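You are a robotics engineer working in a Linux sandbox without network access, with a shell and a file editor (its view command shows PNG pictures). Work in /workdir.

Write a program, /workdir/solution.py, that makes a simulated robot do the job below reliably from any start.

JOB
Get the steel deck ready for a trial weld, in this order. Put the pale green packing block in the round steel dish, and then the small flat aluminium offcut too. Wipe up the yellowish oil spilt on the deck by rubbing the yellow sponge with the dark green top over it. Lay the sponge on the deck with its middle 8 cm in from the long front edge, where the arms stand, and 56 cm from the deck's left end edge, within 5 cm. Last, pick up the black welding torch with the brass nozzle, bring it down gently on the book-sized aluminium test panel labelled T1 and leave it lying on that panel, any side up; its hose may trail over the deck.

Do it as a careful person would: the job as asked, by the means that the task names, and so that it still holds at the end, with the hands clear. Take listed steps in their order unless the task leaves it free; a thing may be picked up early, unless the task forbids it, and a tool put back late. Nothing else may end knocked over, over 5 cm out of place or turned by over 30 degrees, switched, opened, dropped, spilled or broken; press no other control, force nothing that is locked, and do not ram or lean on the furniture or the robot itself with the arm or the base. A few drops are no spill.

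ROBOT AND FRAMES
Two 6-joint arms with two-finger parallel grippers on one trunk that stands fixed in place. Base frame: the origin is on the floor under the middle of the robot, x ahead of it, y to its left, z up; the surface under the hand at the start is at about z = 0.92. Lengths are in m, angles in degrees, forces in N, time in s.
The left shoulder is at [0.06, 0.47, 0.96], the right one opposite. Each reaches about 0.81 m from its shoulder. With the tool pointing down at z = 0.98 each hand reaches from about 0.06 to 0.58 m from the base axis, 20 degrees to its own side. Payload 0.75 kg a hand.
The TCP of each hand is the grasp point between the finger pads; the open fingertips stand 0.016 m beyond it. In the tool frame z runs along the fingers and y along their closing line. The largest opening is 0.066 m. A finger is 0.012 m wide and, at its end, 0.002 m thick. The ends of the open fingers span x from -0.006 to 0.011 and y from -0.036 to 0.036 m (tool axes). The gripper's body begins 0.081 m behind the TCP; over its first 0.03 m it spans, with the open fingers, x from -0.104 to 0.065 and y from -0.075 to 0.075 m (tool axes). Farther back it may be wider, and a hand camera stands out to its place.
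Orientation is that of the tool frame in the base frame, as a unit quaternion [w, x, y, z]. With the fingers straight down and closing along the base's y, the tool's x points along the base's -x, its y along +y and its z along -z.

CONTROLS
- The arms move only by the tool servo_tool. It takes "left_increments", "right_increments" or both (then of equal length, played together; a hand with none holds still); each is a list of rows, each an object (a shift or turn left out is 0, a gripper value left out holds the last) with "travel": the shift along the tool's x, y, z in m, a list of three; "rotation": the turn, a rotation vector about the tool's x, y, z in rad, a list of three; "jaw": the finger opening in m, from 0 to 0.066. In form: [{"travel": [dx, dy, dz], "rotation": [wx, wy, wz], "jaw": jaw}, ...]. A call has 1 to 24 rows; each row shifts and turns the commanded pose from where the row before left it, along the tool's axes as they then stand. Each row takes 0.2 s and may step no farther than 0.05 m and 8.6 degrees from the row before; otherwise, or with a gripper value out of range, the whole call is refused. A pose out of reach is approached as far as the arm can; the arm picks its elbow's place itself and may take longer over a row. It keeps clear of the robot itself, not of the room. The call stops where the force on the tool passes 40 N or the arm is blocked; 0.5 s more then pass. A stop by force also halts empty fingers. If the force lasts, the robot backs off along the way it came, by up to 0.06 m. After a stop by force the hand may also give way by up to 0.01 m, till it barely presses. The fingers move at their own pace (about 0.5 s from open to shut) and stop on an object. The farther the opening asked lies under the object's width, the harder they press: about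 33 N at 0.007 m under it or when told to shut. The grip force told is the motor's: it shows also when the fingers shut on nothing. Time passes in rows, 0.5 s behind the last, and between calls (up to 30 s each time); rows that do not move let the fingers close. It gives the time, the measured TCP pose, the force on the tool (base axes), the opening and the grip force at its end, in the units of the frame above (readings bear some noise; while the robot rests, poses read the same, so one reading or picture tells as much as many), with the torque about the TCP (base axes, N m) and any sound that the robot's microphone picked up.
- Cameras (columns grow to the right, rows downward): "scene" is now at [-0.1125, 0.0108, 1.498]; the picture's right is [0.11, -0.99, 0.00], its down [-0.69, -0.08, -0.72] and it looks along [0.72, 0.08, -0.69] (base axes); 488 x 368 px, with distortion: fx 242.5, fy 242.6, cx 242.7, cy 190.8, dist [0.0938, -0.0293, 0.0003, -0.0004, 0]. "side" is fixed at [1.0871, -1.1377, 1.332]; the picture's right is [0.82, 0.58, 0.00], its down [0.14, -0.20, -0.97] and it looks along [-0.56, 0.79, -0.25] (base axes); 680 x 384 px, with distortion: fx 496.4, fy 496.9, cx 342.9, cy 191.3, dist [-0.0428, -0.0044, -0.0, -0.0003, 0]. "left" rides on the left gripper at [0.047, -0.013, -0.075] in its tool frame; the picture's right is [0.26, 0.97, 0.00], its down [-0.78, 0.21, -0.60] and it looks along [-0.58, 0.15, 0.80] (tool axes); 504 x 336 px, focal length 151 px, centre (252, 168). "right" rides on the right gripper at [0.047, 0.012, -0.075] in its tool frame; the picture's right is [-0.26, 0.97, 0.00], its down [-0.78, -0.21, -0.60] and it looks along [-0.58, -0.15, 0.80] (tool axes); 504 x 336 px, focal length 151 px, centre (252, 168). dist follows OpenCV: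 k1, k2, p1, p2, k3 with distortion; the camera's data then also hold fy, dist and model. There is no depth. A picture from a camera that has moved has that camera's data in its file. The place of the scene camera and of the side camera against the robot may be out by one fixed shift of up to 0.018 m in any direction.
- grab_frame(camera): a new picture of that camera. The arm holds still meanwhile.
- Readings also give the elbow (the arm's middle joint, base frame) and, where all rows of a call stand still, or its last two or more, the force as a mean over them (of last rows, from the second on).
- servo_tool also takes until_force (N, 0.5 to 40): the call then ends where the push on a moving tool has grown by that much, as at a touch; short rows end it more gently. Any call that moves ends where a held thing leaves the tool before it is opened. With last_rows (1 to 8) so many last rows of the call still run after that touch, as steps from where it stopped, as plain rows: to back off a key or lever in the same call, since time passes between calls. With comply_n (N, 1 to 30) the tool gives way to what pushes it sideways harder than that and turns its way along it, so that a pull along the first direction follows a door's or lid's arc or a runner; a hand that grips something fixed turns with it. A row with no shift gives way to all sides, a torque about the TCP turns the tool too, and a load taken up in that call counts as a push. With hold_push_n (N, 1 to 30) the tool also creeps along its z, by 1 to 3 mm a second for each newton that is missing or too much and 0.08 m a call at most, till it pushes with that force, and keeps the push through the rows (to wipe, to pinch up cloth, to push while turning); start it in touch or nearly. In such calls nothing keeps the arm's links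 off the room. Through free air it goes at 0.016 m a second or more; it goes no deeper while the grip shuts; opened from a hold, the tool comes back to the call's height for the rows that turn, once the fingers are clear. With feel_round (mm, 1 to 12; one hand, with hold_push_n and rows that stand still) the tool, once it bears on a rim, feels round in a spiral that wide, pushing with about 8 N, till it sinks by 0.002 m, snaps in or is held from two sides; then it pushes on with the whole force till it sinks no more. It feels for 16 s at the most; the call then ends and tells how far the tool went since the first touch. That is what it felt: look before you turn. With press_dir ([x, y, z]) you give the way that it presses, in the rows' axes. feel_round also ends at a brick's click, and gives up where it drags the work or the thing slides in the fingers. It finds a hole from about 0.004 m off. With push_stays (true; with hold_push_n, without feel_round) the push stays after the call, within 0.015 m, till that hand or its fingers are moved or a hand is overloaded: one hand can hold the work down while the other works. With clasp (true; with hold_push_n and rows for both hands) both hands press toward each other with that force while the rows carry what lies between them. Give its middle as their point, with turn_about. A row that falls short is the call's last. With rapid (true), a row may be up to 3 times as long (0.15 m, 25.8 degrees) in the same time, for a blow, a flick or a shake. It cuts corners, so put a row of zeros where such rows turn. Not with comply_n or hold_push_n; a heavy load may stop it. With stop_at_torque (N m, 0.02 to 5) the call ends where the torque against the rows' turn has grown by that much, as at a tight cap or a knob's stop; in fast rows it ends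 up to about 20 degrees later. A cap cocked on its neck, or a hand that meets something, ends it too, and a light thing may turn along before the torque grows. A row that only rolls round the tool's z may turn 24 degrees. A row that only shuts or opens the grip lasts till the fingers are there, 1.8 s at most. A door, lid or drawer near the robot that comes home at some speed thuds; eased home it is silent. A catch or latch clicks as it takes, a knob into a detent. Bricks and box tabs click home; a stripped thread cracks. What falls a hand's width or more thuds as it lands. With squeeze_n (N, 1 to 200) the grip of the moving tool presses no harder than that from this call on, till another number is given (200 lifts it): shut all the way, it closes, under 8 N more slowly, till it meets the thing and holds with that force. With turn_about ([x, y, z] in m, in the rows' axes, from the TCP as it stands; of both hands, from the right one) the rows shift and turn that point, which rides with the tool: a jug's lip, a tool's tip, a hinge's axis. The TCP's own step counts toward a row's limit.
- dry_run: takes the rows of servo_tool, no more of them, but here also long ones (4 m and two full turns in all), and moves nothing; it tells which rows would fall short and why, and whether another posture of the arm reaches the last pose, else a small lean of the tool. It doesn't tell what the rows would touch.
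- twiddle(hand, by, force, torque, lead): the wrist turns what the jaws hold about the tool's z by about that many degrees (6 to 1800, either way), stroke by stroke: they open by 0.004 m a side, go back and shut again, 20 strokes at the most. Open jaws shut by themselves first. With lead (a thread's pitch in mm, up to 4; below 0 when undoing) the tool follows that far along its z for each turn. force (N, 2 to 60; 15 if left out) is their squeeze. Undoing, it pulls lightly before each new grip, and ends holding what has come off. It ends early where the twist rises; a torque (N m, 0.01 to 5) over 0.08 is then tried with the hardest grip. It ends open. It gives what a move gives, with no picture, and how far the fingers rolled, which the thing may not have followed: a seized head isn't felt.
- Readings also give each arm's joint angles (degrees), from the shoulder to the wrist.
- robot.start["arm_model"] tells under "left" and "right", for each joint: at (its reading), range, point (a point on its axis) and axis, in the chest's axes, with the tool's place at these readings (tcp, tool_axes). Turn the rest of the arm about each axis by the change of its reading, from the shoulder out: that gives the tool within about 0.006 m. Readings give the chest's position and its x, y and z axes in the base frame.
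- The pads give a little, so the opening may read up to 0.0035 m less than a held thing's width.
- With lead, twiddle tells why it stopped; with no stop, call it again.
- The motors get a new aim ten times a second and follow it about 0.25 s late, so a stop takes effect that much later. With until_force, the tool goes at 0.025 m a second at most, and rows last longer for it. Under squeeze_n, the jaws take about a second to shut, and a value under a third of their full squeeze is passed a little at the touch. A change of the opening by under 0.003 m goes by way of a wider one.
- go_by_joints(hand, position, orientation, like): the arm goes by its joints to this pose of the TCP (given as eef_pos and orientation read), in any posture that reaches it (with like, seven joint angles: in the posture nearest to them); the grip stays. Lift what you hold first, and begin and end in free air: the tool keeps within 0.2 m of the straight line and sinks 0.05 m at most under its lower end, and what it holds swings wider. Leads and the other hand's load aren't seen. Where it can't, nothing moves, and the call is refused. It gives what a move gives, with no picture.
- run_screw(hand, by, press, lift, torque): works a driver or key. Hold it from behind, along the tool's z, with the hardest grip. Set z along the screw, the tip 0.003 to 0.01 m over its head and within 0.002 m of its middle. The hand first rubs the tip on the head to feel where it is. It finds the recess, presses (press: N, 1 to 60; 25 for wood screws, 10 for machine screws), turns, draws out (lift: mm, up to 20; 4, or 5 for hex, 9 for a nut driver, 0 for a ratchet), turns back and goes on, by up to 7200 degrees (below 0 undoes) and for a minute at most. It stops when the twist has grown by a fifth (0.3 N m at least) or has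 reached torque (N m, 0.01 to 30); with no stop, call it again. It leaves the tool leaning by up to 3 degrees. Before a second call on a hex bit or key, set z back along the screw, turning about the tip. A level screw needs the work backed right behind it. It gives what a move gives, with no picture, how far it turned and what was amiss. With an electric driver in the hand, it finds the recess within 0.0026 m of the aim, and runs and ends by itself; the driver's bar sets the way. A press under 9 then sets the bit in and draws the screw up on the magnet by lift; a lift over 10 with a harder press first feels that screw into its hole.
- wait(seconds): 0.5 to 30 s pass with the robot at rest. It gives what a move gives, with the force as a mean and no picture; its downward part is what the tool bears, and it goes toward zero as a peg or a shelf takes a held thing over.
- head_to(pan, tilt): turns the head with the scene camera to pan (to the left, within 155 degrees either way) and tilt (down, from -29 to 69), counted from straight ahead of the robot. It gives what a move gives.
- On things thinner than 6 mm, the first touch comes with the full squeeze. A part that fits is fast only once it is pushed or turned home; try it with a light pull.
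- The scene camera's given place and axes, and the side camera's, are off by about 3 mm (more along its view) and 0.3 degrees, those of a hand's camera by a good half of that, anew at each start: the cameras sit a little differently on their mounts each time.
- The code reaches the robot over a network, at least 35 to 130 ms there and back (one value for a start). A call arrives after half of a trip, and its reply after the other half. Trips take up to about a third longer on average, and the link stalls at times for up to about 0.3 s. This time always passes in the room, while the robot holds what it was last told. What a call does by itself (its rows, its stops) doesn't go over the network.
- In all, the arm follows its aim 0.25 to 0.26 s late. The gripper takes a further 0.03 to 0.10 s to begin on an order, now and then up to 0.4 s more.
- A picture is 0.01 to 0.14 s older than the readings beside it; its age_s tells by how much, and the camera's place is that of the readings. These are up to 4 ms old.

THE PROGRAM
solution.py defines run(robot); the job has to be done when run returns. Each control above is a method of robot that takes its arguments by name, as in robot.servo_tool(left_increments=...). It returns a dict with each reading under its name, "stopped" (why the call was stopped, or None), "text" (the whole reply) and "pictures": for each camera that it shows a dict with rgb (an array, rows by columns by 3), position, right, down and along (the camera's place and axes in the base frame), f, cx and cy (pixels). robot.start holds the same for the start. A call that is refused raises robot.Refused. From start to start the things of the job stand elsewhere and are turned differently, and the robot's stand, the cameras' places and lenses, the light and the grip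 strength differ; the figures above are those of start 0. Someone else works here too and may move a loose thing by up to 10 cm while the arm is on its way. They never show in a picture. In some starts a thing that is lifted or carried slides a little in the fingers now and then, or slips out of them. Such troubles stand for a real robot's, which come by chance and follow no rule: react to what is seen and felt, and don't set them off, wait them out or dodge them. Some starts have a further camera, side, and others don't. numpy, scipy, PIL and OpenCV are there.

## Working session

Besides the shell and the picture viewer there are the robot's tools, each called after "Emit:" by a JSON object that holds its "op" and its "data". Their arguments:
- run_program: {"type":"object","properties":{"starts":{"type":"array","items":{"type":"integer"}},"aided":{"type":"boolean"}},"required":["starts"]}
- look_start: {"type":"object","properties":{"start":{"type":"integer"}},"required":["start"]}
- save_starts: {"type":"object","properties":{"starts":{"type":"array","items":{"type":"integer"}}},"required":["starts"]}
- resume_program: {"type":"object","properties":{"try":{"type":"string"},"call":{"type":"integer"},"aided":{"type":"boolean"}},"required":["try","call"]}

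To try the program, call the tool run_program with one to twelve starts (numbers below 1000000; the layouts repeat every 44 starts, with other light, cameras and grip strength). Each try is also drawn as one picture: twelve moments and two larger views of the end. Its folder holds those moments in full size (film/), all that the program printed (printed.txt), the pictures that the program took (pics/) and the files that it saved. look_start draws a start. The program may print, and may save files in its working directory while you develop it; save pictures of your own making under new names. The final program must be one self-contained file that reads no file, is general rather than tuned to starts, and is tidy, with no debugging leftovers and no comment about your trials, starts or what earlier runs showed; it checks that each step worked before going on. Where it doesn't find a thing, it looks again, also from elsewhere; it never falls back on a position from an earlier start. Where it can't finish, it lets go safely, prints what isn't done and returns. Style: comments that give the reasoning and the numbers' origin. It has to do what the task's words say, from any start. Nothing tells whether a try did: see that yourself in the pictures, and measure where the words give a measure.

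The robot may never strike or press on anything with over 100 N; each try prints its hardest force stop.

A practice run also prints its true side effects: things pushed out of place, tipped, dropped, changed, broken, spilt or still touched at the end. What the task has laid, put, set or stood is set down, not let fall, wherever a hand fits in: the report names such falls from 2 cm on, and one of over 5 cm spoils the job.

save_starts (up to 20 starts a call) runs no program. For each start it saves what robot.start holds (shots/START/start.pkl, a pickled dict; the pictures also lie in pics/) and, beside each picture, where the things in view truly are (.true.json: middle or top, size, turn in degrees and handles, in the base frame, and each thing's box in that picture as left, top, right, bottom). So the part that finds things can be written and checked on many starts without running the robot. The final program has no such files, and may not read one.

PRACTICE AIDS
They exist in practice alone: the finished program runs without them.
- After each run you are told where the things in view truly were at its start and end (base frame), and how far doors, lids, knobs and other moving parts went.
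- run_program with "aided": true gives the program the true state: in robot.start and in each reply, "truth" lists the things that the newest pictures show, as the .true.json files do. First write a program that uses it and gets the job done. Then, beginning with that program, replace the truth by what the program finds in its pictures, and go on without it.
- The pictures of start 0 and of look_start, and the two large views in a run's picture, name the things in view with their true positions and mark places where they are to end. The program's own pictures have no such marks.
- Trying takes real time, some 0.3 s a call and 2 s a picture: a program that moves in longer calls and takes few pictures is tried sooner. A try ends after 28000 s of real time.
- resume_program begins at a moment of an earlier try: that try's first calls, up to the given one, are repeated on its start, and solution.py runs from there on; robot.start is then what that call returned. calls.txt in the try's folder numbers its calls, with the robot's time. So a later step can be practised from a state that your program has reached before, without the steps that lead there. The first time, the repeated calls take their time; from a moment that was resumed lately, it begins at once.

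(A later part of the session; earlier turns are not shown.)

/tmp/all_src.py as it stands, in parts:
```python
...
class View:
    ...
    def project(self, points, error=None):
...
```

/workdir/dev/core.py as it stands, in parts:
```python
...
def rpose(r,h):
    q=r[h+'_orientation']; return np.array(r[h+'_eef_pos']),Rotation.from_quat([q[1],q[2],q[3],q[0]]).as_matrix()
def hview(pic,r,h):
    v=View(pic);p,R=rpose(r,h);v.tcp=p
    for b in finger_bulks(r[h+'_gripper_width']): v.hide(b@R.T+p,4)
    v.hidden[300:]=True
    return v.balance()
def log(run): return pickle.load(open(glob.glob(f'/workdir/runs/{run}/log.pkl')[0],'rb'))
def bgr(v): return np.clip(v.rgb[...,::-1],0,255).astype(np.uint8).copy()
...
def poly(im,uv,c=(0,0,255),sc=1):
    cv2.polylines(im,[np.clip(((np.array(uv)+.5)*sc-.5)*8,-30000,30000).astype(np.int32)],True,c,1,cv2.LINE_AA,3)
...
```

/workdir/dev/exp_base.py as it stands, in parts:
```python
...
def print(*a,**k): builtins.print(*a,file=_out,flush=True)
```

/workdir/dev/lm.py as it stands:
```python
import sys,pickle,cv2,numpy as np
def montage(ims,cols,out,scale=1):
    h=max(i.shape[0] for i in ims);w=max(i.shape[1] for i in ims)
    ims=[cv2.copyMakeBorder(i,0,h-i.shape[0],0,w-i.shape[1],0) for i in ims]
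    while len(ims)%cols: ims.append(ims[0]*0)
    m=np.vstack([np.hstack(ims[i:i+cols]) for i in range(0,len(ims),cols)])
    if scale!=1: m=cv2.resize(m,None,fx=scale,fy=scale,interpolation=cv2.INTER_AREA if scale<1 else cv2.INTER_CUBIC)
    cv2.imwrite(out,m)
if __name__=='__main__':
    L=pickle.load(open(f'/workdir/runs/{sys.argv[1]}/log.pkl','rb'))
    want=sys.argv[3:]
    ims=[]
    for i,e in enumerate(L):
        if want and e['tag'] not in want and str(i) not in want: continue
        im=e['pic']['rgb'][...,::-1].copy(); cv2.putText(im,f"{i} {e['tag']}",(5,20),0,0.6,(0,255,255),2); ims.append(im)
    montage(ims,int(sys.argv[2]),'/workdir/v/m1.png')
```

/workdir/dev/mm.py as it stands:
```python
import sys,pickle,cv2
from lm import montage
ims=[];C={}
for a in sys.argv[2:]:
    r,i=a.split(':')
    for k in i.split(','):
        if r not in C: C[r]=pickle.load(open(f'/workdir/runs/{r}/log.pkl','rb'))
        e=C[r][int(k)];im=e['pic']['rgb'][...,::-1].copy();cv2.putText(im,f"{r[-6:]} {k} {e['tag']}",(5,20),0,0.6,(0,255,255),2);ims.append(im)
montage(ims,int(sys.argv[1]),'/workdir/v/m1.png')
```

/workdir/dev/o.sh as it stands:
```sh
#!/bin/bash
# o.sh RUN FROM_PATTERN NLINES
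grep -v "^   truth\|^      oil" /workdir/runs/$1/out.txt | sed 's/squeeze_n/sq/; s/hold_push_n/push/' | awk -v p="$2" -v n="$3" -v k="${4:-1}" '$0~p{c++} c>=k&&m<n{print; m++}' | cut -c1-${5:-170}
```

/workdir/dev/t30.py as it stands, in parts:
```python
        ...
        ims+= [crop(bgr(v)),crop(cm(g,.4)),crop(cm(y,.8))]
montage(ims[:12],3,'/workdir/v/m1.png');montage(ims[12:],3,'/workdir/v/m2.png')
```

```bash
cd /workdir && sed -n 270,335p runs/014_start67/out.txt | cut -c1-170; cd dev; cat > t33.py <<'E'
from core import *
ims=[]
for a in sys.argv[1:]:
    r,ks=a.split(':');L=log(r)
    for k in map(int,ks.split(',')):
        e=L[k];v=hview(e['pic'],e['r'],e['cam']);p,R=rpose(e['r'],e['cam']);w=e['r'][e['cam']+'_gripper_width']
        im=cv2.resize(bgr(v),None,fx=3,fy=3,interpolation=cv2.INTER_CUBIC)
        for s in(1,-1):
            for zz in (0.016,0.026,0.036,0.046):
                poly(im,v.project(np.array([(-.006,s*w/2,zz),(.006,s*w/2,zz)])@R.T+p),(0,0,255),3)
        im=im[90:720,400:1120].copy();cv2.putText(im,f'{r[-3:]} {k}',(5,25),0,.8,(0,255,255),2);ims.append(im)
montage(ims,2,'/workdir/v/m1.png')
E
python3 t33.py 014_start48:29,30 014_start67:20,21
```

```text
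      find_sponge 0.52 P(0.470,0.118,0.942,131 w60) [3.8 0. ] -4.7
< sight P(0.507,0.115,0.920,43 w60)
  #152 209.1 l2  [0.4943, 0.1127, 0.9687] d[-2, -1, -6] t[0.2, 0.8] F[0, 0, 5] e64 w=0.0657 g=0.0 
  #153 209.8 l1  [0.4946, 0.1147, 0.9683] d[-3, 0, -11] t[0.6, 1.0] F[-14, 13, -5] e64 w=0.0657 g=0.1 
  #154 210.6 l1  [0.4965, 0.1148, 0.9757] d[-2, 1, -9] t[0.6, 0.7] F[-17, 16, -6] e62 w=0.0657 g=0.1 
  #155 211.3 l1  [0.4967, 0.1147, 0.9753] d[-2, 1, -8] t[0.7, 0.8] F[-16, 14, -5] e62 w=0.0657 g=0.0 
> sight left sponge
  #156 PIC 21 left sight:sponge
      find_sponge 0.98 P(0.507,0.115,0.920,43 w60) [-0.1  0.2] 0.6
      find_sponge 0.57 P(0.471,0.118,0.942,132 w60) [ 1.1 -0.9] -2.2
< sight P(0.507,0.115,0.920,43 w60)
  #157 212.5 l1  [0.4972, 0.1148, 0.9734] d[-2, 2, -7] t[0.8, 0.9] F[-12, 12, -1] e62 w=0.0657 g=0.1 
  #158 213.3 l1  [0.4978, 0.1137, 0.9734] d[-1, 2, -6] t[0.6, 0.7] F[-1, 0, 4] e62 w=0.0657 g=0.1 
  #159 214.0 l1  [0.498, 0.113, 0.9724] d[0, 1, -5] t[0.5, 0.6] F[5, -5, 7] e62 w=0.0657 g=0.1 
  #160 214.8 l1  [0.498, 0.1127, 0.9688] d[-1, 0, -3] t[0.3, 0.6] F[3, -4, 7] e63 w=0.0657 g=0.1 
  #161 215.6 l1  [0.498, 0.1127, 0.9657] d[-3, -1, -3] t[0.3, 0.6] F[1, -2, 5] e63 w=0.0657 g=0.2 
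  #162 216.3 l1  [0.4995, 0.1139, 0.9637] d[-3, -2, -5] t[0.3, 0.7] F[0, -2, 6] e63 w=0.0657 g=0.0 
  #163 217.1 l1  [0.502, 0.1151, 0.9603] d[-3, -1, -4] t[0.4, 0.7] F[-6, 5, 2] e63 w=0.0657 g=0.3 
  #164 217.8 l1  [0.5028, 0.1152, 0.9579] d[-3, 0, -5] t[0.5, 0.7] F[-10, 6, 2] e63 w=0.0657 g=0.3 
  #165 218.6 l1  [0.5058, 0.1149, 0.9542] d[-4, -1, -2] t[0.2, 0.5] F[-3, 0, 5] e63 w=0.066 g=0.2 
  #166 219.3 l1  [0.5074, 0.1143, 0.952] d[-3, -2, -1] t[0.1, 0.3] F[0, -2, 7] e63 w=0.066 g=0.6 
  #167 220.1 l1  [0.5077, 0.1147, 0.9488] d[-2, -2, -2] t[0.1, 0.3] F[4, -6, 9] e64 w=0.066 g=0.6 
  #168 221.8 l1 {'squeeze_n': 200} [0.5091, 0.1142, 0.9489] d[-1, -2, -2] t[-0.0, -0.1] F[7, -7, 5] e64 w=0.037 g=6.0 stopped in row 1 (left hand): the held thing left th
  #169 223.1 l1 {'squeeze_n': 200} [0.5091, 0.1142, 0.949] d[-1, -2, -2] t[-0.1, -0.1] F[4, -6, 1] e64 w=0.037 g=6.2 
  #170 223.8 l1  [0.5091, 0.1143, 0.9492] d[-1, -2, -2] t[-0.1, -0.1] F[4, -5, 1] e64 w=0.037 g=7.0 
< take G(sponge left p20 r-15 o0)
> stage G(sponge left p20 r0 o0) (0.09,0.06,0.032) . .
> carry G(sponge left p20 r0 o0) P(0.315,0.010,0.920,-90 w60)
  #171 228.2 l8  [0.4923, 0.1321, 1.0053] d[-1, -1, -18] t[1.2, 1.4] F[-2, 0, -9] e62 w=0.0356 g=3.1 
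  #172 229.2 l2  [0.4885, 0.1361, 1.021] d[0, -2, -18] t[1.3, 1.4] F[-2, 0, -10] e61 w=0.035 g=2.1 
  #173 233.1 l17  [0.3158, 0.014, 1.0337] d[1, 4, 5] t[-0.0, -0.7] F[-11, 16, -8] e72 w=0.035 g=2.4 
> set_down G(sponge left p20 r0 o0) P(0.315,0.010,0.920,-90 w60)
  #174 235.1 l7  [0.3158, 0.0102, 0.9799] d[1, 0, 12] t[-0.7, -0.8] F[2, -4, 8] e81 w=0.035 g=1.9 
  #175 236.2 l1  [0.3161, 0.0099, 0.9775] d[2, 0, 13] t[-0.7, -0.9] F[2, -1, 2] e81 w=0.035 g=2.2 stopped in row 1 (left hand): the held thing left the tool; the commande
  #176 237.2 l1  [0.316, 0.0096, 0.9775] d[2, 0, 13] t[-0.9, -1.0] F[1, 0, 8] e81 w=0.035 g=1.9 
  #177 237.9 l1  [0.3161, 0.0088, 0.9701] d[2, -1, 17] t[-1.4, -1.0] F[1, -2, 9] e82 w=0.0347 g=1.7 
  #178 238.7 l1  [0.3179, 0.0083, 0.963] d[4, -2, 20] t[-1.6, -1.1] F[5, -3, 14] e83 w=0.0347 g=1.0 
<! set_down the left hand lost its grip
<! stage the left hand lost its grip
<! wipe_and_lay the left hand lost its grip
> let_go
  #179 239.6 l1 {'squeeze_n': 200} [0.3133, 0.007, 0.9601] d[-1, -3, 17] t[-1.8, -0.5] F[-2, 2, 9] e84 w=0.066 g=0.9 
  #180 240.9 l4  [0.312, 0.0304, 0.984] d[-2, -2, -15] t[1.3, 1.0] F[-1, 1, -10] e82 w=0.0657 g=0.1 
> wipe_and_lay
> survey corner oil sponge
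  #181 242.1 l3  [0.3131, 0.0302, 1.0375] d[-1, -2, -14] t[1.2, 1.0] F[0, -1, -9] e74 w=0.0657 g=0.0 
  #182 245.1 l12  [0.2708, 0.4713, 1.1445] d[1, 1, -5] t[-1.3, 0.8] F[-1, -1, -9] e98 w=0.0657 g=0.0 
  #183 245.8 l0 {'position': [0.27, 0.47, 1.15]} [0.2704, 0.4702, 1.1452] d[0, 0, -5] t[-0.3, 0.8] F[-4, 1, -7] e98 w=0.0657 g=0.1 
  #185 PIC 22 scene survey:corner
   known panelP(0.354,-0.417,0.920,-57 w150) dishP(0.283,0.157,0.920,0) torchP(0.707,-0.428,0.920,-45 w36) nozzleP(0.548,-0.317,0.920,2 w22) blockP(0.267,0.145,0.934,118 
   truth packing block[0.274, 0.15, 0.942]119.0 steel parts dish[0.291, 0.164, 0.941]179.0 aluminium offcut[0.309, 0.172, 0.937]120.0 sponge[0.293, 0.015, 0.953] steel de
> take sponge .
  #186 256.4 r12  [0.2858, -0.0156, 1.0414] d[1, -5, -9] t[-1.3, 0.4] F[-10, -19, -11] e64 w=0.0657 g=0.1 
  #187 257.3 r2  [0.2865, -0.0129, 1.0147] d[2, -2, -5] t[-1.1, 0.3] F[5, 5, 7] e69 w=0.0657 g=0.0 
> sight right sponge
  #188 PIC 23 right sight:sponge
      find_sponge 0.94 P(0.295,0.010,0.920,79 w32) [-0.1 -0.1] -0.1
      find_sponge 0.65 P(0.295,0.010,0.942,79 w32) [ 0.3 -0.2] 21.3
< sight P(0.295,0.010,0.920,79 w32)
  #189 258.8 r1  [0.2853, -0.0143, 1.0262] d[1, -4, -13] t[-1.5, 0.7] F[-9, -17, -9] e66 w=0.0657 g=0.1 
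  #190 259.7 r2  [0.2931, -0.0108, 1.0108] d[2, -1, -9] t[-1.0, 0.8] F[4, 9, 7] e69 w=0.0657 g=0.1 
> sight right sponge
  #191 PIC 24 right sight:sponge
      find_sponge 0.94 P(0.296,0.010,0.920,79 w32) [-0.4  0. ] -0.2
      find_sponge 0.65 P(0.296,0.010,0.942,79 w32) [-0.2 -0.1] 21.4
< sight P(0.296,0.010,0.920,79 w32)
```

View /workdir/v/m1.png

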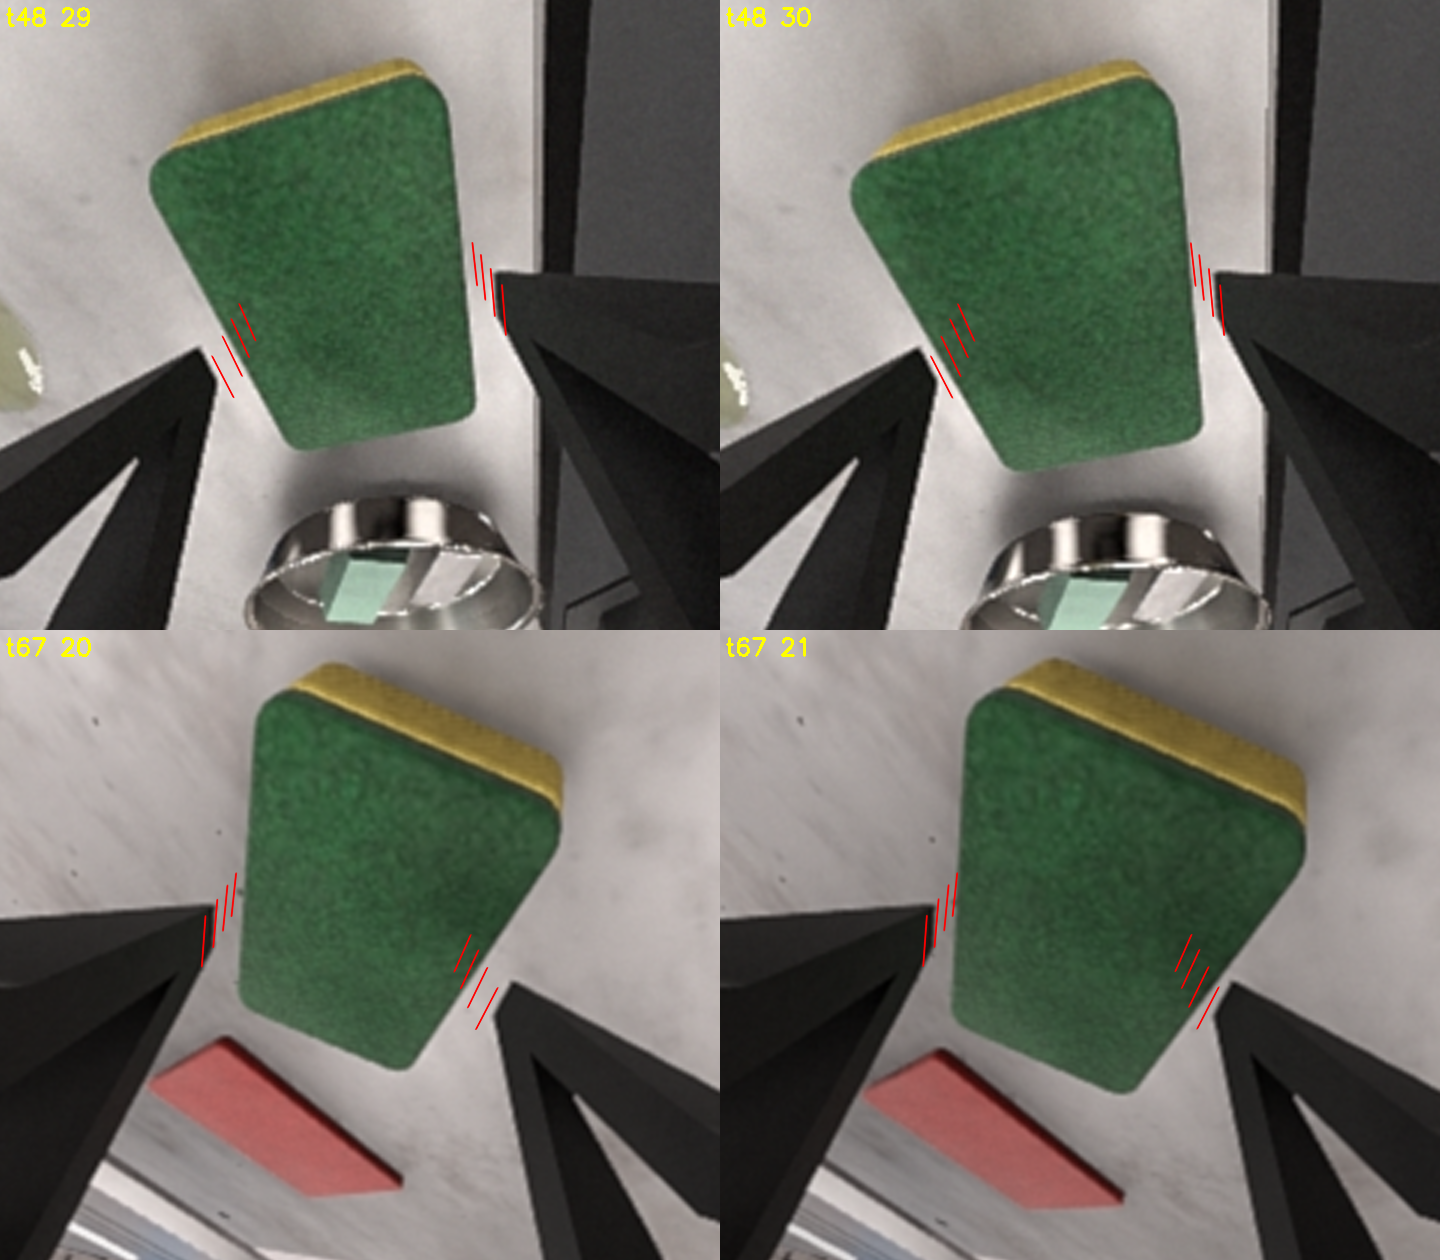

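```bash
cd /workdir && cat > dev/t34.py <<'E'
import glob,re,sys
for f in sorted(glob.glob(f'/workdir/runs/{sys.argv[1]}/out.txt')):
    L=open(f).read().split('\n')
    for i,l in enumerate(L):
        if l.startswith('> close_in') and 'sponge' in l:
            j=i+1
            while j<len(L) and not L[j].startswith(('< take','<!')): j+=1
            seg=L[i:j];last=max([k for k,x in enumerate(seg) if 'PIC' in x]+[0])
            g=[re.search(r' g=([\d.]+)',x).group(1) for x in seg[last:] if ' g=' in x]
            after=[re.search(r' g=([\d.]+)',x).group(1) for x in L[j:j+8] if ' g=' in x][:3]
            print(f.split('/')[-2][-11:],l[11:48].replace('G(sponge ',''),' '.join(g),'|',' '.join(after),L[j][:40] if L[j].startswith('<!') else '')
E
python3 dev/t34.py '01[0-4]*' | grep -v "isn't\|has moved"
```

```text
011_start19 left left p30 r0 o0) 0.001 0.2 0.0 0.0 0.0 0.2 0.1 0.2 0.1 7.7 8.4 | 7.1 7.3 7.5 
011_start42 left left p35 r-15 o0) 0.061 0.0 0.0 0.0 0.1 0.1 0.1 0.0 0.0 6.6 4.4 | 3.4 3.3 2.7 
011_start42 left left p20 r0 o0) -0.945 0.1 0.1 0.0 0.1 0.1 0.1 0.0 7.8 7.0 | 7.8 6.6 6.8 
011_start42 left left p5 r0 o0) 1.563 0.2 0.1 0.2 0.1 0.4 0.4 0.2 0.0 0.3 8.6 9.3 | 8.6 9.0 8.5 
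011_start42 left left p5 r0 o0) 1.546  | 0.2 0.2 <! close_in lost sight of the sponge
011_start42 left left p5 r0 o0) 1.535  | 0.0 0.2 <! close_in lost sight of the sponge
011_start42 left left p5 r0 o0) 1.559  | 0.3 0.6 <! close_in lost sight of the sponge
011_start42 left left p5 r0 o0) 1.56  | 0.5 0.5 <! close_in lost sight of the sponge
011_start42 left left p5 r0 o0) 1.547  | 0.4 0.1 <! close_in lost sight of the sponge
011_start42 left left p0 r0 o0) 1.558  | 0.4 0.3 0.2 <! close_in lost sight of the sponge
013_start19 left left p30 r0 o0) -0.0 0.1 0.1 0.0 0.0 0.0 0.1 0.0 0.0 8.4 8.3 | 7.2 7.8 8.0 
013_start4 left left p30 r0 o0) 0.253 0.0 0.1 0.1 0.1 0.1 0.0 0.1 0.0 3.7 3.7 | 7.7 8.6 8.8 
013_start4 left left p15 r0 o0) 0.359 0.1 0.2 0.0 0.0 0.0 0.1 0.0 0.0 7.1 7.2 | 7.0 6.8 3.6 
013_start4 left left p0 r0 o0) 0.272 0.0 0.1 0.1 0.1 0.1 0.0 0.0 0.1 0.0 3.3 3.6 | 2.7 3.8 0.0 
014_start44 left left p40 r0 o0) -1.434 0.2 0.2 0.0 0.0 0.2 0.0 0.0 0.0 0.0 0.0 9.2 7.9 7.3 7.8 7.9 5.4 | 7.2 7.5 7.8 
014_start48 left left p20 r-5 o0) 0.335 0.1 0.0 0.0 0.1 0.1 0.1 0.0 0.0 7.3 7.7 8.6 8.4 | 7.6 7.2 10.7 
014_start48 right right p10 r0 o0) 1.548 0.1 0.1 0.1 0.1 0.5 0.9 0.7 0.0 0.1 0.2 | 0.1 0.1 <! close_in the right hand lost its grip
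014_start48 right right p10 r0 o0) 1.399 0.1 0.1 0.0 0.0 0.0 0.1 0.1 0.1 0.2 10.2 10.0 | 10.6 10.3 9.6 
014_start52 left left p5 r0 o0) -1.081 0.2 0.1 0.0 0.0 0.0 0.0 0.0 0.1 0.0 0.0 0.1 0.0 7.8 7.8 | 6.9 6.7 6.9 
014_start54 right right p55 r0 o0) 1.023 0.1 0.0 0.0 0.1 0.0 0.1 0.1 7.9 8.1 | 8.0 7.3 7.3 
014_start61 left left p50 r0 o0) -1.612 0.0 0.1 0.0 0.1 0.1 0.1 0.1 0.1 0.1 8.3 9.7 7.7 7.4 7.9 8.0 | 8.4 6.3 7.1 
014_start67 left left p20 r-15 o0) 0.767 0.1 0.1 0.1 0.1 0.2 0.0 0.3 0.3 0.2 0.6 0.6 6.0 6.2 7.0 | 3.1 2.1 2.4 
014_start67 right right p15 r0 o0) 1.378 0.0 0.1 0.0 0.1 0.0 0.0 0.0 0.1 9.1 9.0 | 9.3 8.7 8.9 
014_start71 left left p50 r0 o0) -0.444 0.1 0.0 0.0 0.0 0.1 0.1 0.1 0.2 0.0 6.3 7.4 8.2 | 7.4 7.2 6.7 
014_start87 left left p40 r0 o0) -1.541 0.0 0.1 0.1 0.0 0.0 0.0 0.0 0.0 4.0 7.7 8.6 8.1 | 7.9 7.3 7.4 
```

```bash
cd /workdir && dev/o.sh 014_start71 "> set_down G.sponge" 32; cd dev; python3 mm.py 2 014_start71:19,20,21,22 011_start42:30,31
```

```text
> set_down G(sponge left p50 r0 o0) P(0.300,-0.102,0.920,-20 w60)
  #166 212.2 l2  [0.3001, -0.1031, 0.9572] d[0, -1, -10] t[0.6, 0.6] F[1, -6, 8] e62 w=0.0359 g=7.5 
  #167 213.0 l1  [0.2998, -0.1034, 0.9556] d[0, -1, -7] t[0.5, 0.4] F[2, -6, 8] e62 w=0.0359 g=8.1 
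  #168 213.8 l1  [0.2997, -0.1037, 0.9541] d[0, -2, -5] t[0.4, 0.2] F[0, -6, 9] e62 w=0.0362 g=8.5 
  #169 214.6 l1  [0.3, -0.1043, 0.9527] d[0, -2, -2] t[0.3, 0.1] F[1, -5, 9] e62 w=0.0362 g=8.9 
  #170 215.3 l1  [0.3002, -0.1044, 0.9507] d[0, -2, 0] t[0.1, -0.1] F[1, -6, 12] e63 w=0.0365 g=9.2 
  #171 216.1 l1  [0.3003, -0.105, 0.9494] d[0, -3, 2] t[-0.1, -0.3] F[1, -6, 13] e63 w=0.0365 g=9.7 
  #172 216.8 l1  [0.3003, -0.1053, 0.9479] d[0, -3, 5] t[-0.3, -0.6] F[0, -7, 14] e64 w=0.0367 g=9.6 
  #173 217.6 l1  [0.3003, -0.1059, 0.9472] d[0, -4, 8] t[-0.4, -0.7] F[1, -7, 16] e64 w=0.0367 g=11.2 
  #174 218.8 l1  [0.3006, -0.1062, 0.9463] d[1, -4, 11] t[-0.6, -1.0] F[-2, 1, 16] e64 w=0.0362 g=11.1 
  #175 219.6 l1  [0.3004, -0.1062, 0.9462] d[0, -4, 6] t[-0.6, -0.9] F[0, -1, 14] e64 w=0.0362 g=11.1 
  #176 221.5 l1 {'sq': 200} [0.3003, -0.107, 0.9484] d[0, -5, 8] t[-0.8, -1.2] F[1, -4, 0] e64 w=0.0656 g=0.0 
  #177 223.1 l5  [0.2545, -0.0873, 0.943] d[-2, -2, -34] t[-0.5, -1.3] F[3, -22, -3] e73 w=0.0656 g=0.1 
> sight left sponge
  #178 PIC 21 left sight:sponge
      find_sponge 0.00 None
      find_sponge 0.00 None
  #179 224.9 l6  [0.2951, -0.0997, 0.9434] d[-5, 2, -16] t[-0.9, -1.5] F[-4, 22, 0] e68 w=0.0656 g=0.1 
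  #180 225.7 l1  [0.2955, -0.1015, 0.9422] d[-5, 0, -13] t[-1.1, -1.6] F[-2, 5, 4] e68 w=0.0656 g=0.1 
  #181 226.4 l1  [0.2956, -0.1023, 0.9417] d[-4, 0, -9] t[-1.4, -1.8] F[-1, -6, 7] e68 w=0.0656 g=0.0 
  #182 227.2 l1  [0.2957, -0.1028, 0.9416] d[-4, -1, -5] t[-1.6, -2.1] F[-2, -5, 9] e68 w=0.0656 g=0.0 
  #183 227.9 l1  [0.2959, -0.1034, 0.9414] d[-4, -1, -2] t[-1.7, -2.3] F[-4, 3, 10] e68 w=0.0656 g=0.1 
  #184 228.7 l1  [0.2956, -0.1042, 0.9414] d[-4, -2, 2] t[-1.9, -2.6] F[-6, 13, 13] e68 w=0.0656 g=0.3 
  #185 229.4 l1  [0.2959, -0.1051, 0.9416] d[-4, -3, 7] t[-2.0, -2.7] F[-6, 3, 15] e68 w=0.0659 g=1.5 
  #186 230.2 l1  [0.2962, -0.1061, 0.9413] d[-4, -4, 10] t[-2.3, -3.0] F[-6, 2, 18] e68 w=0.0659 g=2.1 
  #187 231.0 l1  [0.2962, -0.1062, 0.9413] d[-4, -4, 5] t[-2.3, -3.1] F[-4, -5, 16] e68 w=0.0659 g=1.5 
  #188 232.7 l1  [0.2949, -0.1072, 0.9414] d[-5, -5, 5] t[-2.5, -3.2] F[1, 0, 0] e68 w=0.0556 g=3.6 stopped in row 1 (left hand): the held thing left the tool; the comman
  #189 233.5 l1  [0.2974, -0.1022, 0.9421] d[-3, 0, 6] t[-0.6, -0.2] F[-5, 22, 0] e66 w=0.0556 g=3.7 
  #190 234.3 l1 {'sq': 200} [0.2995, -0.1012, 0.942] d[-1, 1, 6] t[-0.4, -0.1] F[-4, 16, 0] e66 w=0.0656 g=0.1 
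  #191 235.8 l5  [0.2614, -0.0855, 0.9605] d[5, 0, -14] t[0.7, 0.3] F[4, -24, -3] e70 w=0.0656 g=0.6 
> sight left sponge
  #192 PIC 22 left sight:sponge
```

View /workdir/v/m1.png

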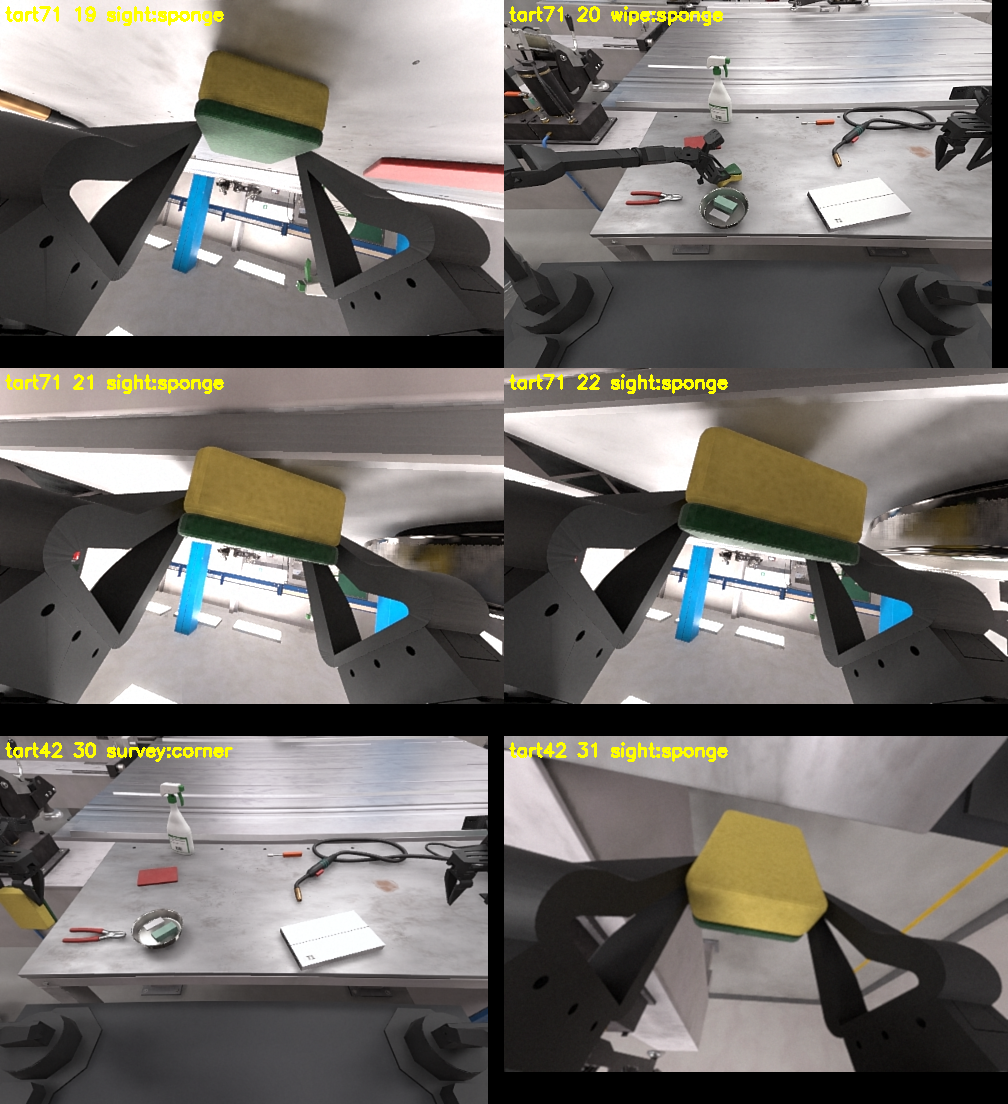

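```bash
cd /workdir && cat > dev/t35.py <<'E'
import glob,re,sys,collections
D=collections.defaultdict(list)
for f in sorted(glob.glob(f'/workdir/runs/{sys.argv[1]}/out.txt')):
    L=open(f).read().split('\n')
    for i,l in enumerate(L):
        m=re.match(r'< take G\((\w+) (\w+) p(-?\d+) r(-?\d+)',l)
        if m and m[1]!='sponge':
            w=re.search(r'w=([\d.]+)',L[i-1])
            ws=[re.search(r'w=([\d.]+)',x)[1] for x in L[i:i+9] if ' w=' in x]
            if w: D[m[1]].append(f"{f.split('/')[-2][-2:]}:p{m[3]}r{m[4]}:{float(w[1])*1000:.1f}>{float(ws[min(2,len(ws)-1)])*1000 if ws else 0:.1f}")
for k in D: print(k,*D[k])
E
python3 dev/t35.py '01[3-5]*'; cat dev/t29.py; cat dev/e10.py
```

```text
block 19:p0r0:39.4>39.3 19:p10r0:39.1>39.0 t4:p30r0:38.5>38.5 44:p0r0:38.5>38.5 44:p15r0:38.9>38.9 46:p35r0:38.9>38.9 46:p5r0:39.3>39.3 47:p0r0:39.2>28.3 47:p0r0:39.2>28.3 47:p0r0:39.2>39.2 47:p20r0:38.6>65.8 47:p15r0:38.4>38.4 48:p30r0:38.6>38.4 52:p0r0:39.4>39.4 52:p0r0:38.7>38.7 54:p0r0:39.2>39.2 54:p10r0:38.5>38.5 60:p0r0:38.4>65.7 60:p0r0:38.2>65.9 60:p0r0:38.6>38.6 60:p15r10:31.3>65.5 60:p15r10:31.9>65.5 61:p30r0:38.9>38.9 67:p0r0:38.9>38.9 67:p10r0:38.3>37.6 71:p25r0:39.2>39.2 74:p25r0:38.9>38.8 87:p0r0:39.2>39.2 87:p15r0:38.5>38.5
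offcut 19:p0r0:22.8>22.8 19:p10r0:22.9>22.8 t4:p30r0:22.9>22.9 44:p0r0:22.9>22.9 44:p10r0:22.9>22.9 46:p0r0:22.8>22.8 46:p15r0:23.0>22.8 47:p0r0:23.0>23.0 47:p20r0:23.0>22.7 48:p30r0:22.7>22.7 52:p0r0:22.9>22.9 52:p0r0:22.9>22.9 54:p0r0:23.0>23.0 54:p10r0:23.0>23.0 61:p35r0:22.7>22.7 67:p0r0:23.1>23.1 67:p10r0:23.1>23.1 71:p25r0:22.7>22.7 74:p25r0:23.0>22.8 87:p0r0:22.7>22.7 87:p10r0:22.7>22.7
nozzle 19:p15r0:20.1>20.1 44:p25r0:20.4>20.4 48:p5r0:19.3>18.8 52:p40r0:20.8>20.8 54:p15r0:19.4>19.8 61:p10r0:19.4>18.4 67:p10r0:19.5>18.2 87:p10r0:19.9>18.5 46:p20r0:20.0>20.0 52:p40r0:20.8>20.8 54:p15r0:19.8>19.8 60:p45r0:20.8>20.8 67:p15r0:19.8>18.5 87:p15r0:19.9>19.9
torch 19:p15r20:35.8>35.8 19:p0r0:33.4>33.3 19:p0r0:33.8>33.3 44:p15r20:35.5>35.2 48:p15r5:34.7>34.7 52:p15r20:36.3>36.0 52:p0r0:33.8>33.8 52:p0r20:36.0>36.3 52:p0r20:36.0>36.0 52:p0r0:33.2>33.2 52:p0r20:36.9>36.6 52:p0r0:33.5>33.2 54:p15r10:35.3>34.6 61:p15r10:35.4>35.4 67:p15r10:34.3>34.3 67:p0r0:33.0>33.0 67:p0r0:33.3>37.0 87:p15r10:35.0>34.7 46:p15r10:33.4>32.9 52:p15r20:36.3>36.0 54:p15r5:34.6>34.2 60:p15r15:33.6>33.6 67:p15r0:33.7>33.7 87:p15r5:33.9>33.9
from t20 import *
class Rb: start=load(0)
class Sim(Job):
    def survey(s,*n): pass
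    def take(s,name,onward):
        ways=grips_for(name,s.known[name],s.things(name))
        c,grip,pl=min(ways,key=lambda w:w[0]+onward(w[1]))
        s.held_size=s.known.pop(name).size;s.arms[grip.side].reading=dict(Rb.start,**{grip.side+'_eef_pos':pl.point})
        s.o.append(f"take {grip.side[0]} p{np.degrees(grip.pitch):.0f} r{np.degrees(grip.roll):.0f} o{grip.offset*1000:.0f} c{c:.1f}+{onward(grip):.1f}");return grip
    def carry(s,*a): pass
    def set_down(s,g,p): s.known[g.name]=p;s.o.append(f"put({p.point[0]:.2f},{p.point[1]:.2f},{np.degrees(wrap(p.yaw)):.0f}) c{g.strain(p.point,p.yaw,s.things(g.name),p.size)[0]:.1f}")
    def wipe(s,g,size): s.finished.add('oil');s.o.append('WIPE')
    def swing_sponge(s):
        side=nearer_side(s.known['sponge'].point);p=facing(side,s.known['sponge']);o=bearing(p.point-SHOULDER[side]);a=np.clip(wrap(p.yaw-o),-.9,.9)
        s.known['sponge']=Pose(Pose(p.place((-.03,0,0)),p.yaw-a).place((.03,0,0)),p.yaw-a,p.size);s.o.append('SWING')
import sys
for s in (map(int,sys.argv[1:]) if sys.argv[1:] else range(44)):
    D,k,oil=world(s);j=Sim(Rb);j.known=k;j.oil=np.repeat(oil,5,0);j.corner=Pose(D+(-.36,.75,0),0);j.o=[]
    d=load(s);v=sview(d['pictures']['scene'],d);v.green=v.green*0;v.light=v.light*0+1;j.overview=v
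    for n in('block','offcut'):k.pop(n)
    t=time.time()
    try:
        for i in range(5):
            if j.wipe_and_lay(): break
        else: j.o.append('FAIL')
    except Setback as e: j.o.append(str(e))
    print(s,D[:2],' '.join(j.o),'off %.0f'%(1000*gap(k['sponge'].point,j.corner.place(SPONGE_GOAL))) if 'sponge' in k else '','%.1fs'%(time.time()-t))
def run(robot):
    job=Job(robot)
    def rep(tag,arm):
        job.head_view();T=robot.truth
        n=np.array(T['gas nozzle']['centre']);t=T['welding torch']
        print(tag,'tcp',arm.point.round(3),'noz',n,'dz',round(n[2]-arm.point[2],3),'torch',t['centre'],t['yaw'],t['tilt'],'pan',T['aluminium test panel']['centre'][:2],'w',arm.jaw,'Tq',arm.reading[arm.side+'_torque'])
    job.survey('panel','torch','nozzle');rep('start',job.arms['right'])
    job.draw_torch_near()
    job.survey('panel','torch','nozzle');rep('pulled',job.arms['right'])
    grip=job.take('torch',lambda g:0.0);arm=job.arms[grip.side];print(_f(grip));rep('gripped',arm)
    z0=arm.point[2]
    for dz in(.02,.04,.07,.10):
        arm.rise(z0+dz,.01);rep('up',arm)
    robot.wait(seconds=3);rep('wait',arm)
    arm.go(arm.point+(-.1,0,.01),stride=.015);rep('moved',arm)
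    arm.go(arm.point+(0,0,.01),turn(-.6*UP)@arm.axes,stride=.015);rep('turned',arm)
```

```bash
cd /workdir && dev/o.sh 014_start60 "> close_in" 27 1 150;  dev/o.sh 014_start60 "> close_in" 27 3 150 | tail -16
```

```text
> close_in right G(block right p0 r0 o0) 1.385
  #10 15.9 r3  [0.433, -0.1864, 0.9875] d[2, -1, -20] t[-1.8, 2.1] F[20, 15, 5] e70 w=0.0659 g=0.0 
  #11 16.6 r1  [0.4296, -0.1865, 0.9911] d[1, -2, -26] t[-2.1, 2.6] F[-1, -1, -9] e69 w=0.0659 g=0.1 
  #12 17.4 r1  [0.4302, -0.1857, 0.9991] d[0, -2, -24] t[-1.9, 2.3] F[-3, -2, -9] e68 w=0.0659 g=0.1 
> sight right block
  #13 PIC 2 right sight:block
      find_block 0.82 P(0.433,-0.186,0.920,79 w40) [ 1.3 -0.2] -15.4
      find_block 0.94 P(0.434,-0.186,0.942,79 w40) [ 1.7 -1. ] 6.0
< sight P(0.434,-0.186,0.942,79 w40)
  #14 19.0 r4  [0.4332, -0.1839, 0.9757] d[0, 2, -10] t[-1.0, 1.1] F[11, 10, 5] e72 w=0.0659 g=0.1 
  #15 19.7 r1  [0.4336, -0.1863, 0.9752] d[0, 1, -15] t[-1.1, 1.3] F[7, 6, -1] e72 w=0.0659 g=0.1 
  #16 20.5 r1  [0.4323, -0.1878, 0.977] d[-2, -1, -18] t[-1.5, 1.9] F[-8, -5, -9] e72 w=0.0659 g=0.1 
  #17 21.3 r1  [0.4333, -0.1871, 0.9826] d[-2, -2, -16] t[-1.3, 1.6] F[-10, -8, -8] e71 w=0.0659 g=0.0 
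  #18 22.1 r1  [0.436, -0.1852, 0.979] d[1, 0, -8] t[-0.7, 0.9] F[10, 7, 6] e72 w=0.0659 g=0.1 
  #19 22.8 r1  [0.4357, -0.1855, 0.9698] d[1, 0, -6] t[-0.7, 0.7] F[8, 6, 6] e73 w=0.0659 g=0.0 
  #20 23.6 r1  [0.4358, -0.1855, 0.9671] d[1, 0, -5] t[-0.5, 0.5] F[6, 5, 6] e74 w=0.0659 g=0.0 
  #21 24.4 r1  [0.4351, -0.1861, 0.9622] d[0, -1, -6] t[-0.5, 0.6] F[7, 5, 7] e75 w=0.0659 g=0.0 
  #22 25.2 r1  [0.4354, -0.1859, 0.9595] d[0, 0, -4] t[-0.4, 0.4] F[6, 4, 6] e75 w=0.0659 g=0.1 
  #23 25.9 r1  [0.4359, -0.1854, 0.958] d[1, 0, -2] t[-0.4, 0.3] F[9, 6, 12] e76 w=0.0657 g=0.1 
  #24 26.7 r1  [0.4356, -0.1855, 0.9581] d[0, 0, -7] t[-0.4, 0.3] F[-3, -3, 0] e76 w=0.0659 g=0.0 
  #25 29.3 r1 {'sq': 8} [0.4347, -0.1858, 0.9579] d[0, 0, -7] t[-0.5, 0.5] F[-3, -2, 0] e76 w=0.0384 g=6.6 
  #26 30.1 r1  [0.4346, -0.1858, 0.9578] d[-1, 0, -7] t[-0.5, 0.5] F[-3, -3, 0] e76 w=0.0384 g=6.6 
< take G(block right p0 r0 o0)
> stage G(block right p0 r0 o0) (0.072,0.04,0.016) .
> carry G(block right p0 r0 o0) P(0.330,-0.035,0.920,90 w40)
  #27 33.8 r3  [0.4326, -0.1865, 0.9777] d[-3, -1, -16] t[-1.2, 1.7] F[0, 1, 1] e72 w=0.0208 g=0.0 stopped in row 3 (right hand): the held thing left 
<! carry the right hand lost its grip
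  #69 83.0 r1  [0.4356, -0.1912, 0.9788] d[1, -2, -6] t[-0.6, 0.7] F[8, 6, 6] e73 w=0.0659 g=0.0 
  #70 83.8 r1  [0.4358, -0.1908, 0.9704] d[1, -1, -4] t[-0.3, 0.4] F[6, 4, 6] e75 w=0.0659 g=0.1 
  #71 84.6 r1  [0.436, -0.1906, 0.9677] d[2, -1, -3] t[-0.2, 0.3] F[6, 2, 6] e75 w=0.0659 g=0.1 
  #72 85.4 r1  [0.4351, -0.1913, 0.9633] d[1, -2, -3] t[-0.3, 0.4] F[6, 3, 7] e76 w=0.0659 g=0.0 
  #73 86.1 r1  [0.4352, -0.191, 0.961] d[1, -2, -1] t[-0.2, 0.3] F[6, 2, 7] e77 w=0.0659 g=0.1 
  #74 86.9 r1  [0.4354, -0.1908, 0.9584] d[1, -1, 0] t[-0.1, 0.1] F[0, 0, 9] e77 w=0.0659 g=0.1 
  #75 87.7 r1  [0.4359, -0.1908, 0.958] d[2, -1, 4] t[-0.1, -0.1] F[7, 5, 17] e77 w=0.0653 g=0.0 
  #76 88.5 r1  [0.4355, -0.1908, 0.9581] d[1, -1, -1] t[-0.1, -0.1] F[-5, -4, 4] e77 w=0.0657 g=0.0 
  #77 91.2 r1 {'sq': 8} [0.4351, -0.191, 0.9577] d[1, -2, -2] t[-0.3, 0.2] F[-4, -4, 2] e77 w=0.0386 g=6.3 
  #78 92.0 r1  [0.4352, -0.191, 0.9576] d[1, -2, -2] t[-0.3, 0.2] F[-4, -4, 3] e77 w=0.0386 g=6.6 
< take G(block right p0 r0 o0)
> stage G(block right p0 r0 o0) (0.072,0.04,0.016) .
> carry G(block right p0 r0 o0) P(0.330,-0.020,0.920,75 w40)
  #79 94.9 r3  [0.4323, -0.1923, 0.9754] d[-2, -3, -13] t[-1.2, 1.3] F[-12, -9, -8] e74 w=0.0386 g=6.7 
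  #80 95.8 r2  [0.4328, -0.1917, 0.9857] d[-2, -2, -15] t[-1.3, 1.4] F[-11, -7, -8] e72 w=0.0386 g=6.3 
  #81 99.0 r13  [0.3168, -0.0463, 0.9876] d[1, -3, -7] t[-0.8, 0.5] F[-13, -22, -8] e62 w=0.0386 g=6.7 
```

```bash
cd /workdir && cat > dev/t36.py <<'E'
import glob,re,sys,collections
for f in sorted(glob.glob(f'/workdir/runs/{sys.argv[1]}/out.txt')):
    L=open(f).read().split('\n')
    for i,l in enumerate(L):
        m=re.match(r'< take G\((\w+) (\w+) p(-?\d+) r(-?\d+)',l)
        if m and m[1]=='block':
            pr=[x for x in L[i-6:i] if ' w=' in x]
            dz=[re.search(r'd\[.*?, .*?, (-?\d+)\]',x)[1] for x in pr];F=[re.search(r'F\[.*?, .*?, (-?\d+)\]',x)[1] for x in pr]
            j=i
            while j<len(L) and not L[j].startswith(('<!','> set_down')): j+=1
            ws=[float(re.search(r'w=([\d.]+)',x)[1])*1000 for x in L[i-1:j] if ' w=' in x]
            print(f.split('/')[-2][-2:],'p'+m[3],'r'+m[4],'dz',*dz[-4:],'F',*F[-4:],'w',*['%.1f'%w for w in ws][:7],'LOST' if L[j].startswith('<!') else '')
E
python3 dev/t36.py '01[1-4]*'
```

```text
19 p0 r0 dz 4 0 0 0 F 21 6 8 8 w 39.3 39.3 39.3 39.3 
19 p10 r0 dz 3 -2 -3 -3 F 19 8 14 13 w 39.1 39.1 39.0 39.0 
t4 p30 r0 dz 5 -1 -1 -1 F 18 7 6 6 w 38.5 38.5 38.5 38.5 
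42 p0 r0 dz 6 1 1 1 F 24 12 4 4 w 38.8 38.8 38.8 38.8 
42 p10 r0 dz 3 -2 -2 -2 F 16 4 0 0 w 39.1 39.0 39.0 39.0 
19 p0 r0 dz 8 3 4 4 F 23 9 10 11 w 39.4 39.3 39.3 39.3 39.3 
19 p10 r0 dz 6 1 1 1 F 21 10 9 5 w 39.1 39.0 39.0 39.0 
t4 p30 r0 dz 6 1 0 0 F 21 10 10 9 w 38.5 38.5 38.5 38.5 38.5 
44 p0 r0 dz 1 -4 -4 -4 F 17 2 6 7 w 38.5 38.5 38.5 38.5 
44 p15 r0 dz -1 -6 -6 -6 F 11 4 0 0 w 38.9 38.9 38.9 38.9 
46 p35 r0 dz 2 -3 -3 -3 F 16 3 5 4 w 38.9 38.9 38.9 38.9 27.8 LOST
46 p5 r0 dz 1 -4 -5 -5 F 12 4 2 4 w 39.3 39.3 39.3 39.3 
47 p0 r0 dz 4 -1 -1 -1 F 22 4 7 9 w 39.2 38.9 38.9 28.3 LOST
47 p0 r0 dz 2 -3 -3 -3 F 14 5 4 4 w 39.2 39.2 39.2 28.3 LOST
47 p0 r0 dz 3 -2 -2 -2 F 18 9 3 4 w 39.2 39.2 39.2 39.2 
47 p20 r0 dz -1 -6 -6 -6 F 15 3 4 3 w 38.6 38.6 26.9 LOST
47 p15 r0 dz 0 -5 -6 -6 F 12 5 0 1 w 38.4 38.4 38.4 38.4 
48 p30 r0 dz 4 -2 -2 -2 F 16 2 4 4 w 38.6 38.6 38.6 38.4 
52 p0 r0 dz 5 0 0 0 F 22 7 6 7 w 39.4 39.4 39.4 39.4 
52 p0 r0 dz 1 -4 -4 -4 F 14 5 0 0 w 38.7 38.7 38.7 38.7 
54 p0 r0 dz 3 -1 -2 -2 F 20 5 2 2 w 39.2 39.2 39.2 39.2 
54 p10 r0 dz 2 -3 -4 -4 F 18 5 4 4 w 38.5 38.5 38.5 38.5 
60 p0 r0 dz -2 -7 -7 -7 F 12 0 0 0 w 38.4 20.8 LOST
60 p0 r0 dz -5 -10 -10 -10 F 12 2 1 -1 w 38.2 35.7 LOST
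60 p0 r0 dz 4 -1 -2 -2 F 17 4 2 3 w 38.6 38.6 38.6 38.6 
60 p15 r10 dz 2 -3 -7 -7 F 17 4 5 6 w 31.3 19.5 LOST
60 p15 r10 dz 6 1 -3 -3 F 17 6 7 6 w 31.9 18.7 LOST
61 p30 r0 dz 5 0 0 0 F 15 6 3 3 w 38.9 38.9 38.9 38.9 38.9 
67 p0 r0 dz 5 0 0 0 F 25 9 11 11 w 38.9 38.9 38.9 38.9 
67 p10 r0 dz 1 -4 -5 -5 F 16 1 3 3 w 38.3 37.6 37.6 37.6 
71 p25 r0 dz 2 -3 -3 -3 F 16 -1 4 4 w 39.2 39.2 39.2 39.2 
74 p25 r0 dz 2 -2 -2 -2 F 16 5 1 0 w 38.9 38.8 38.8 38.8 38.8 
87 p0 r0 dz 2 -3 -3 -3 F 16 1 4 3 w 39.2 39.2 39.2 39.2 
87 p15 r0 dz -2 -7 -7 -7 F 14 3 0 -1 w 38.5 38.5 38.5 38.5 
```

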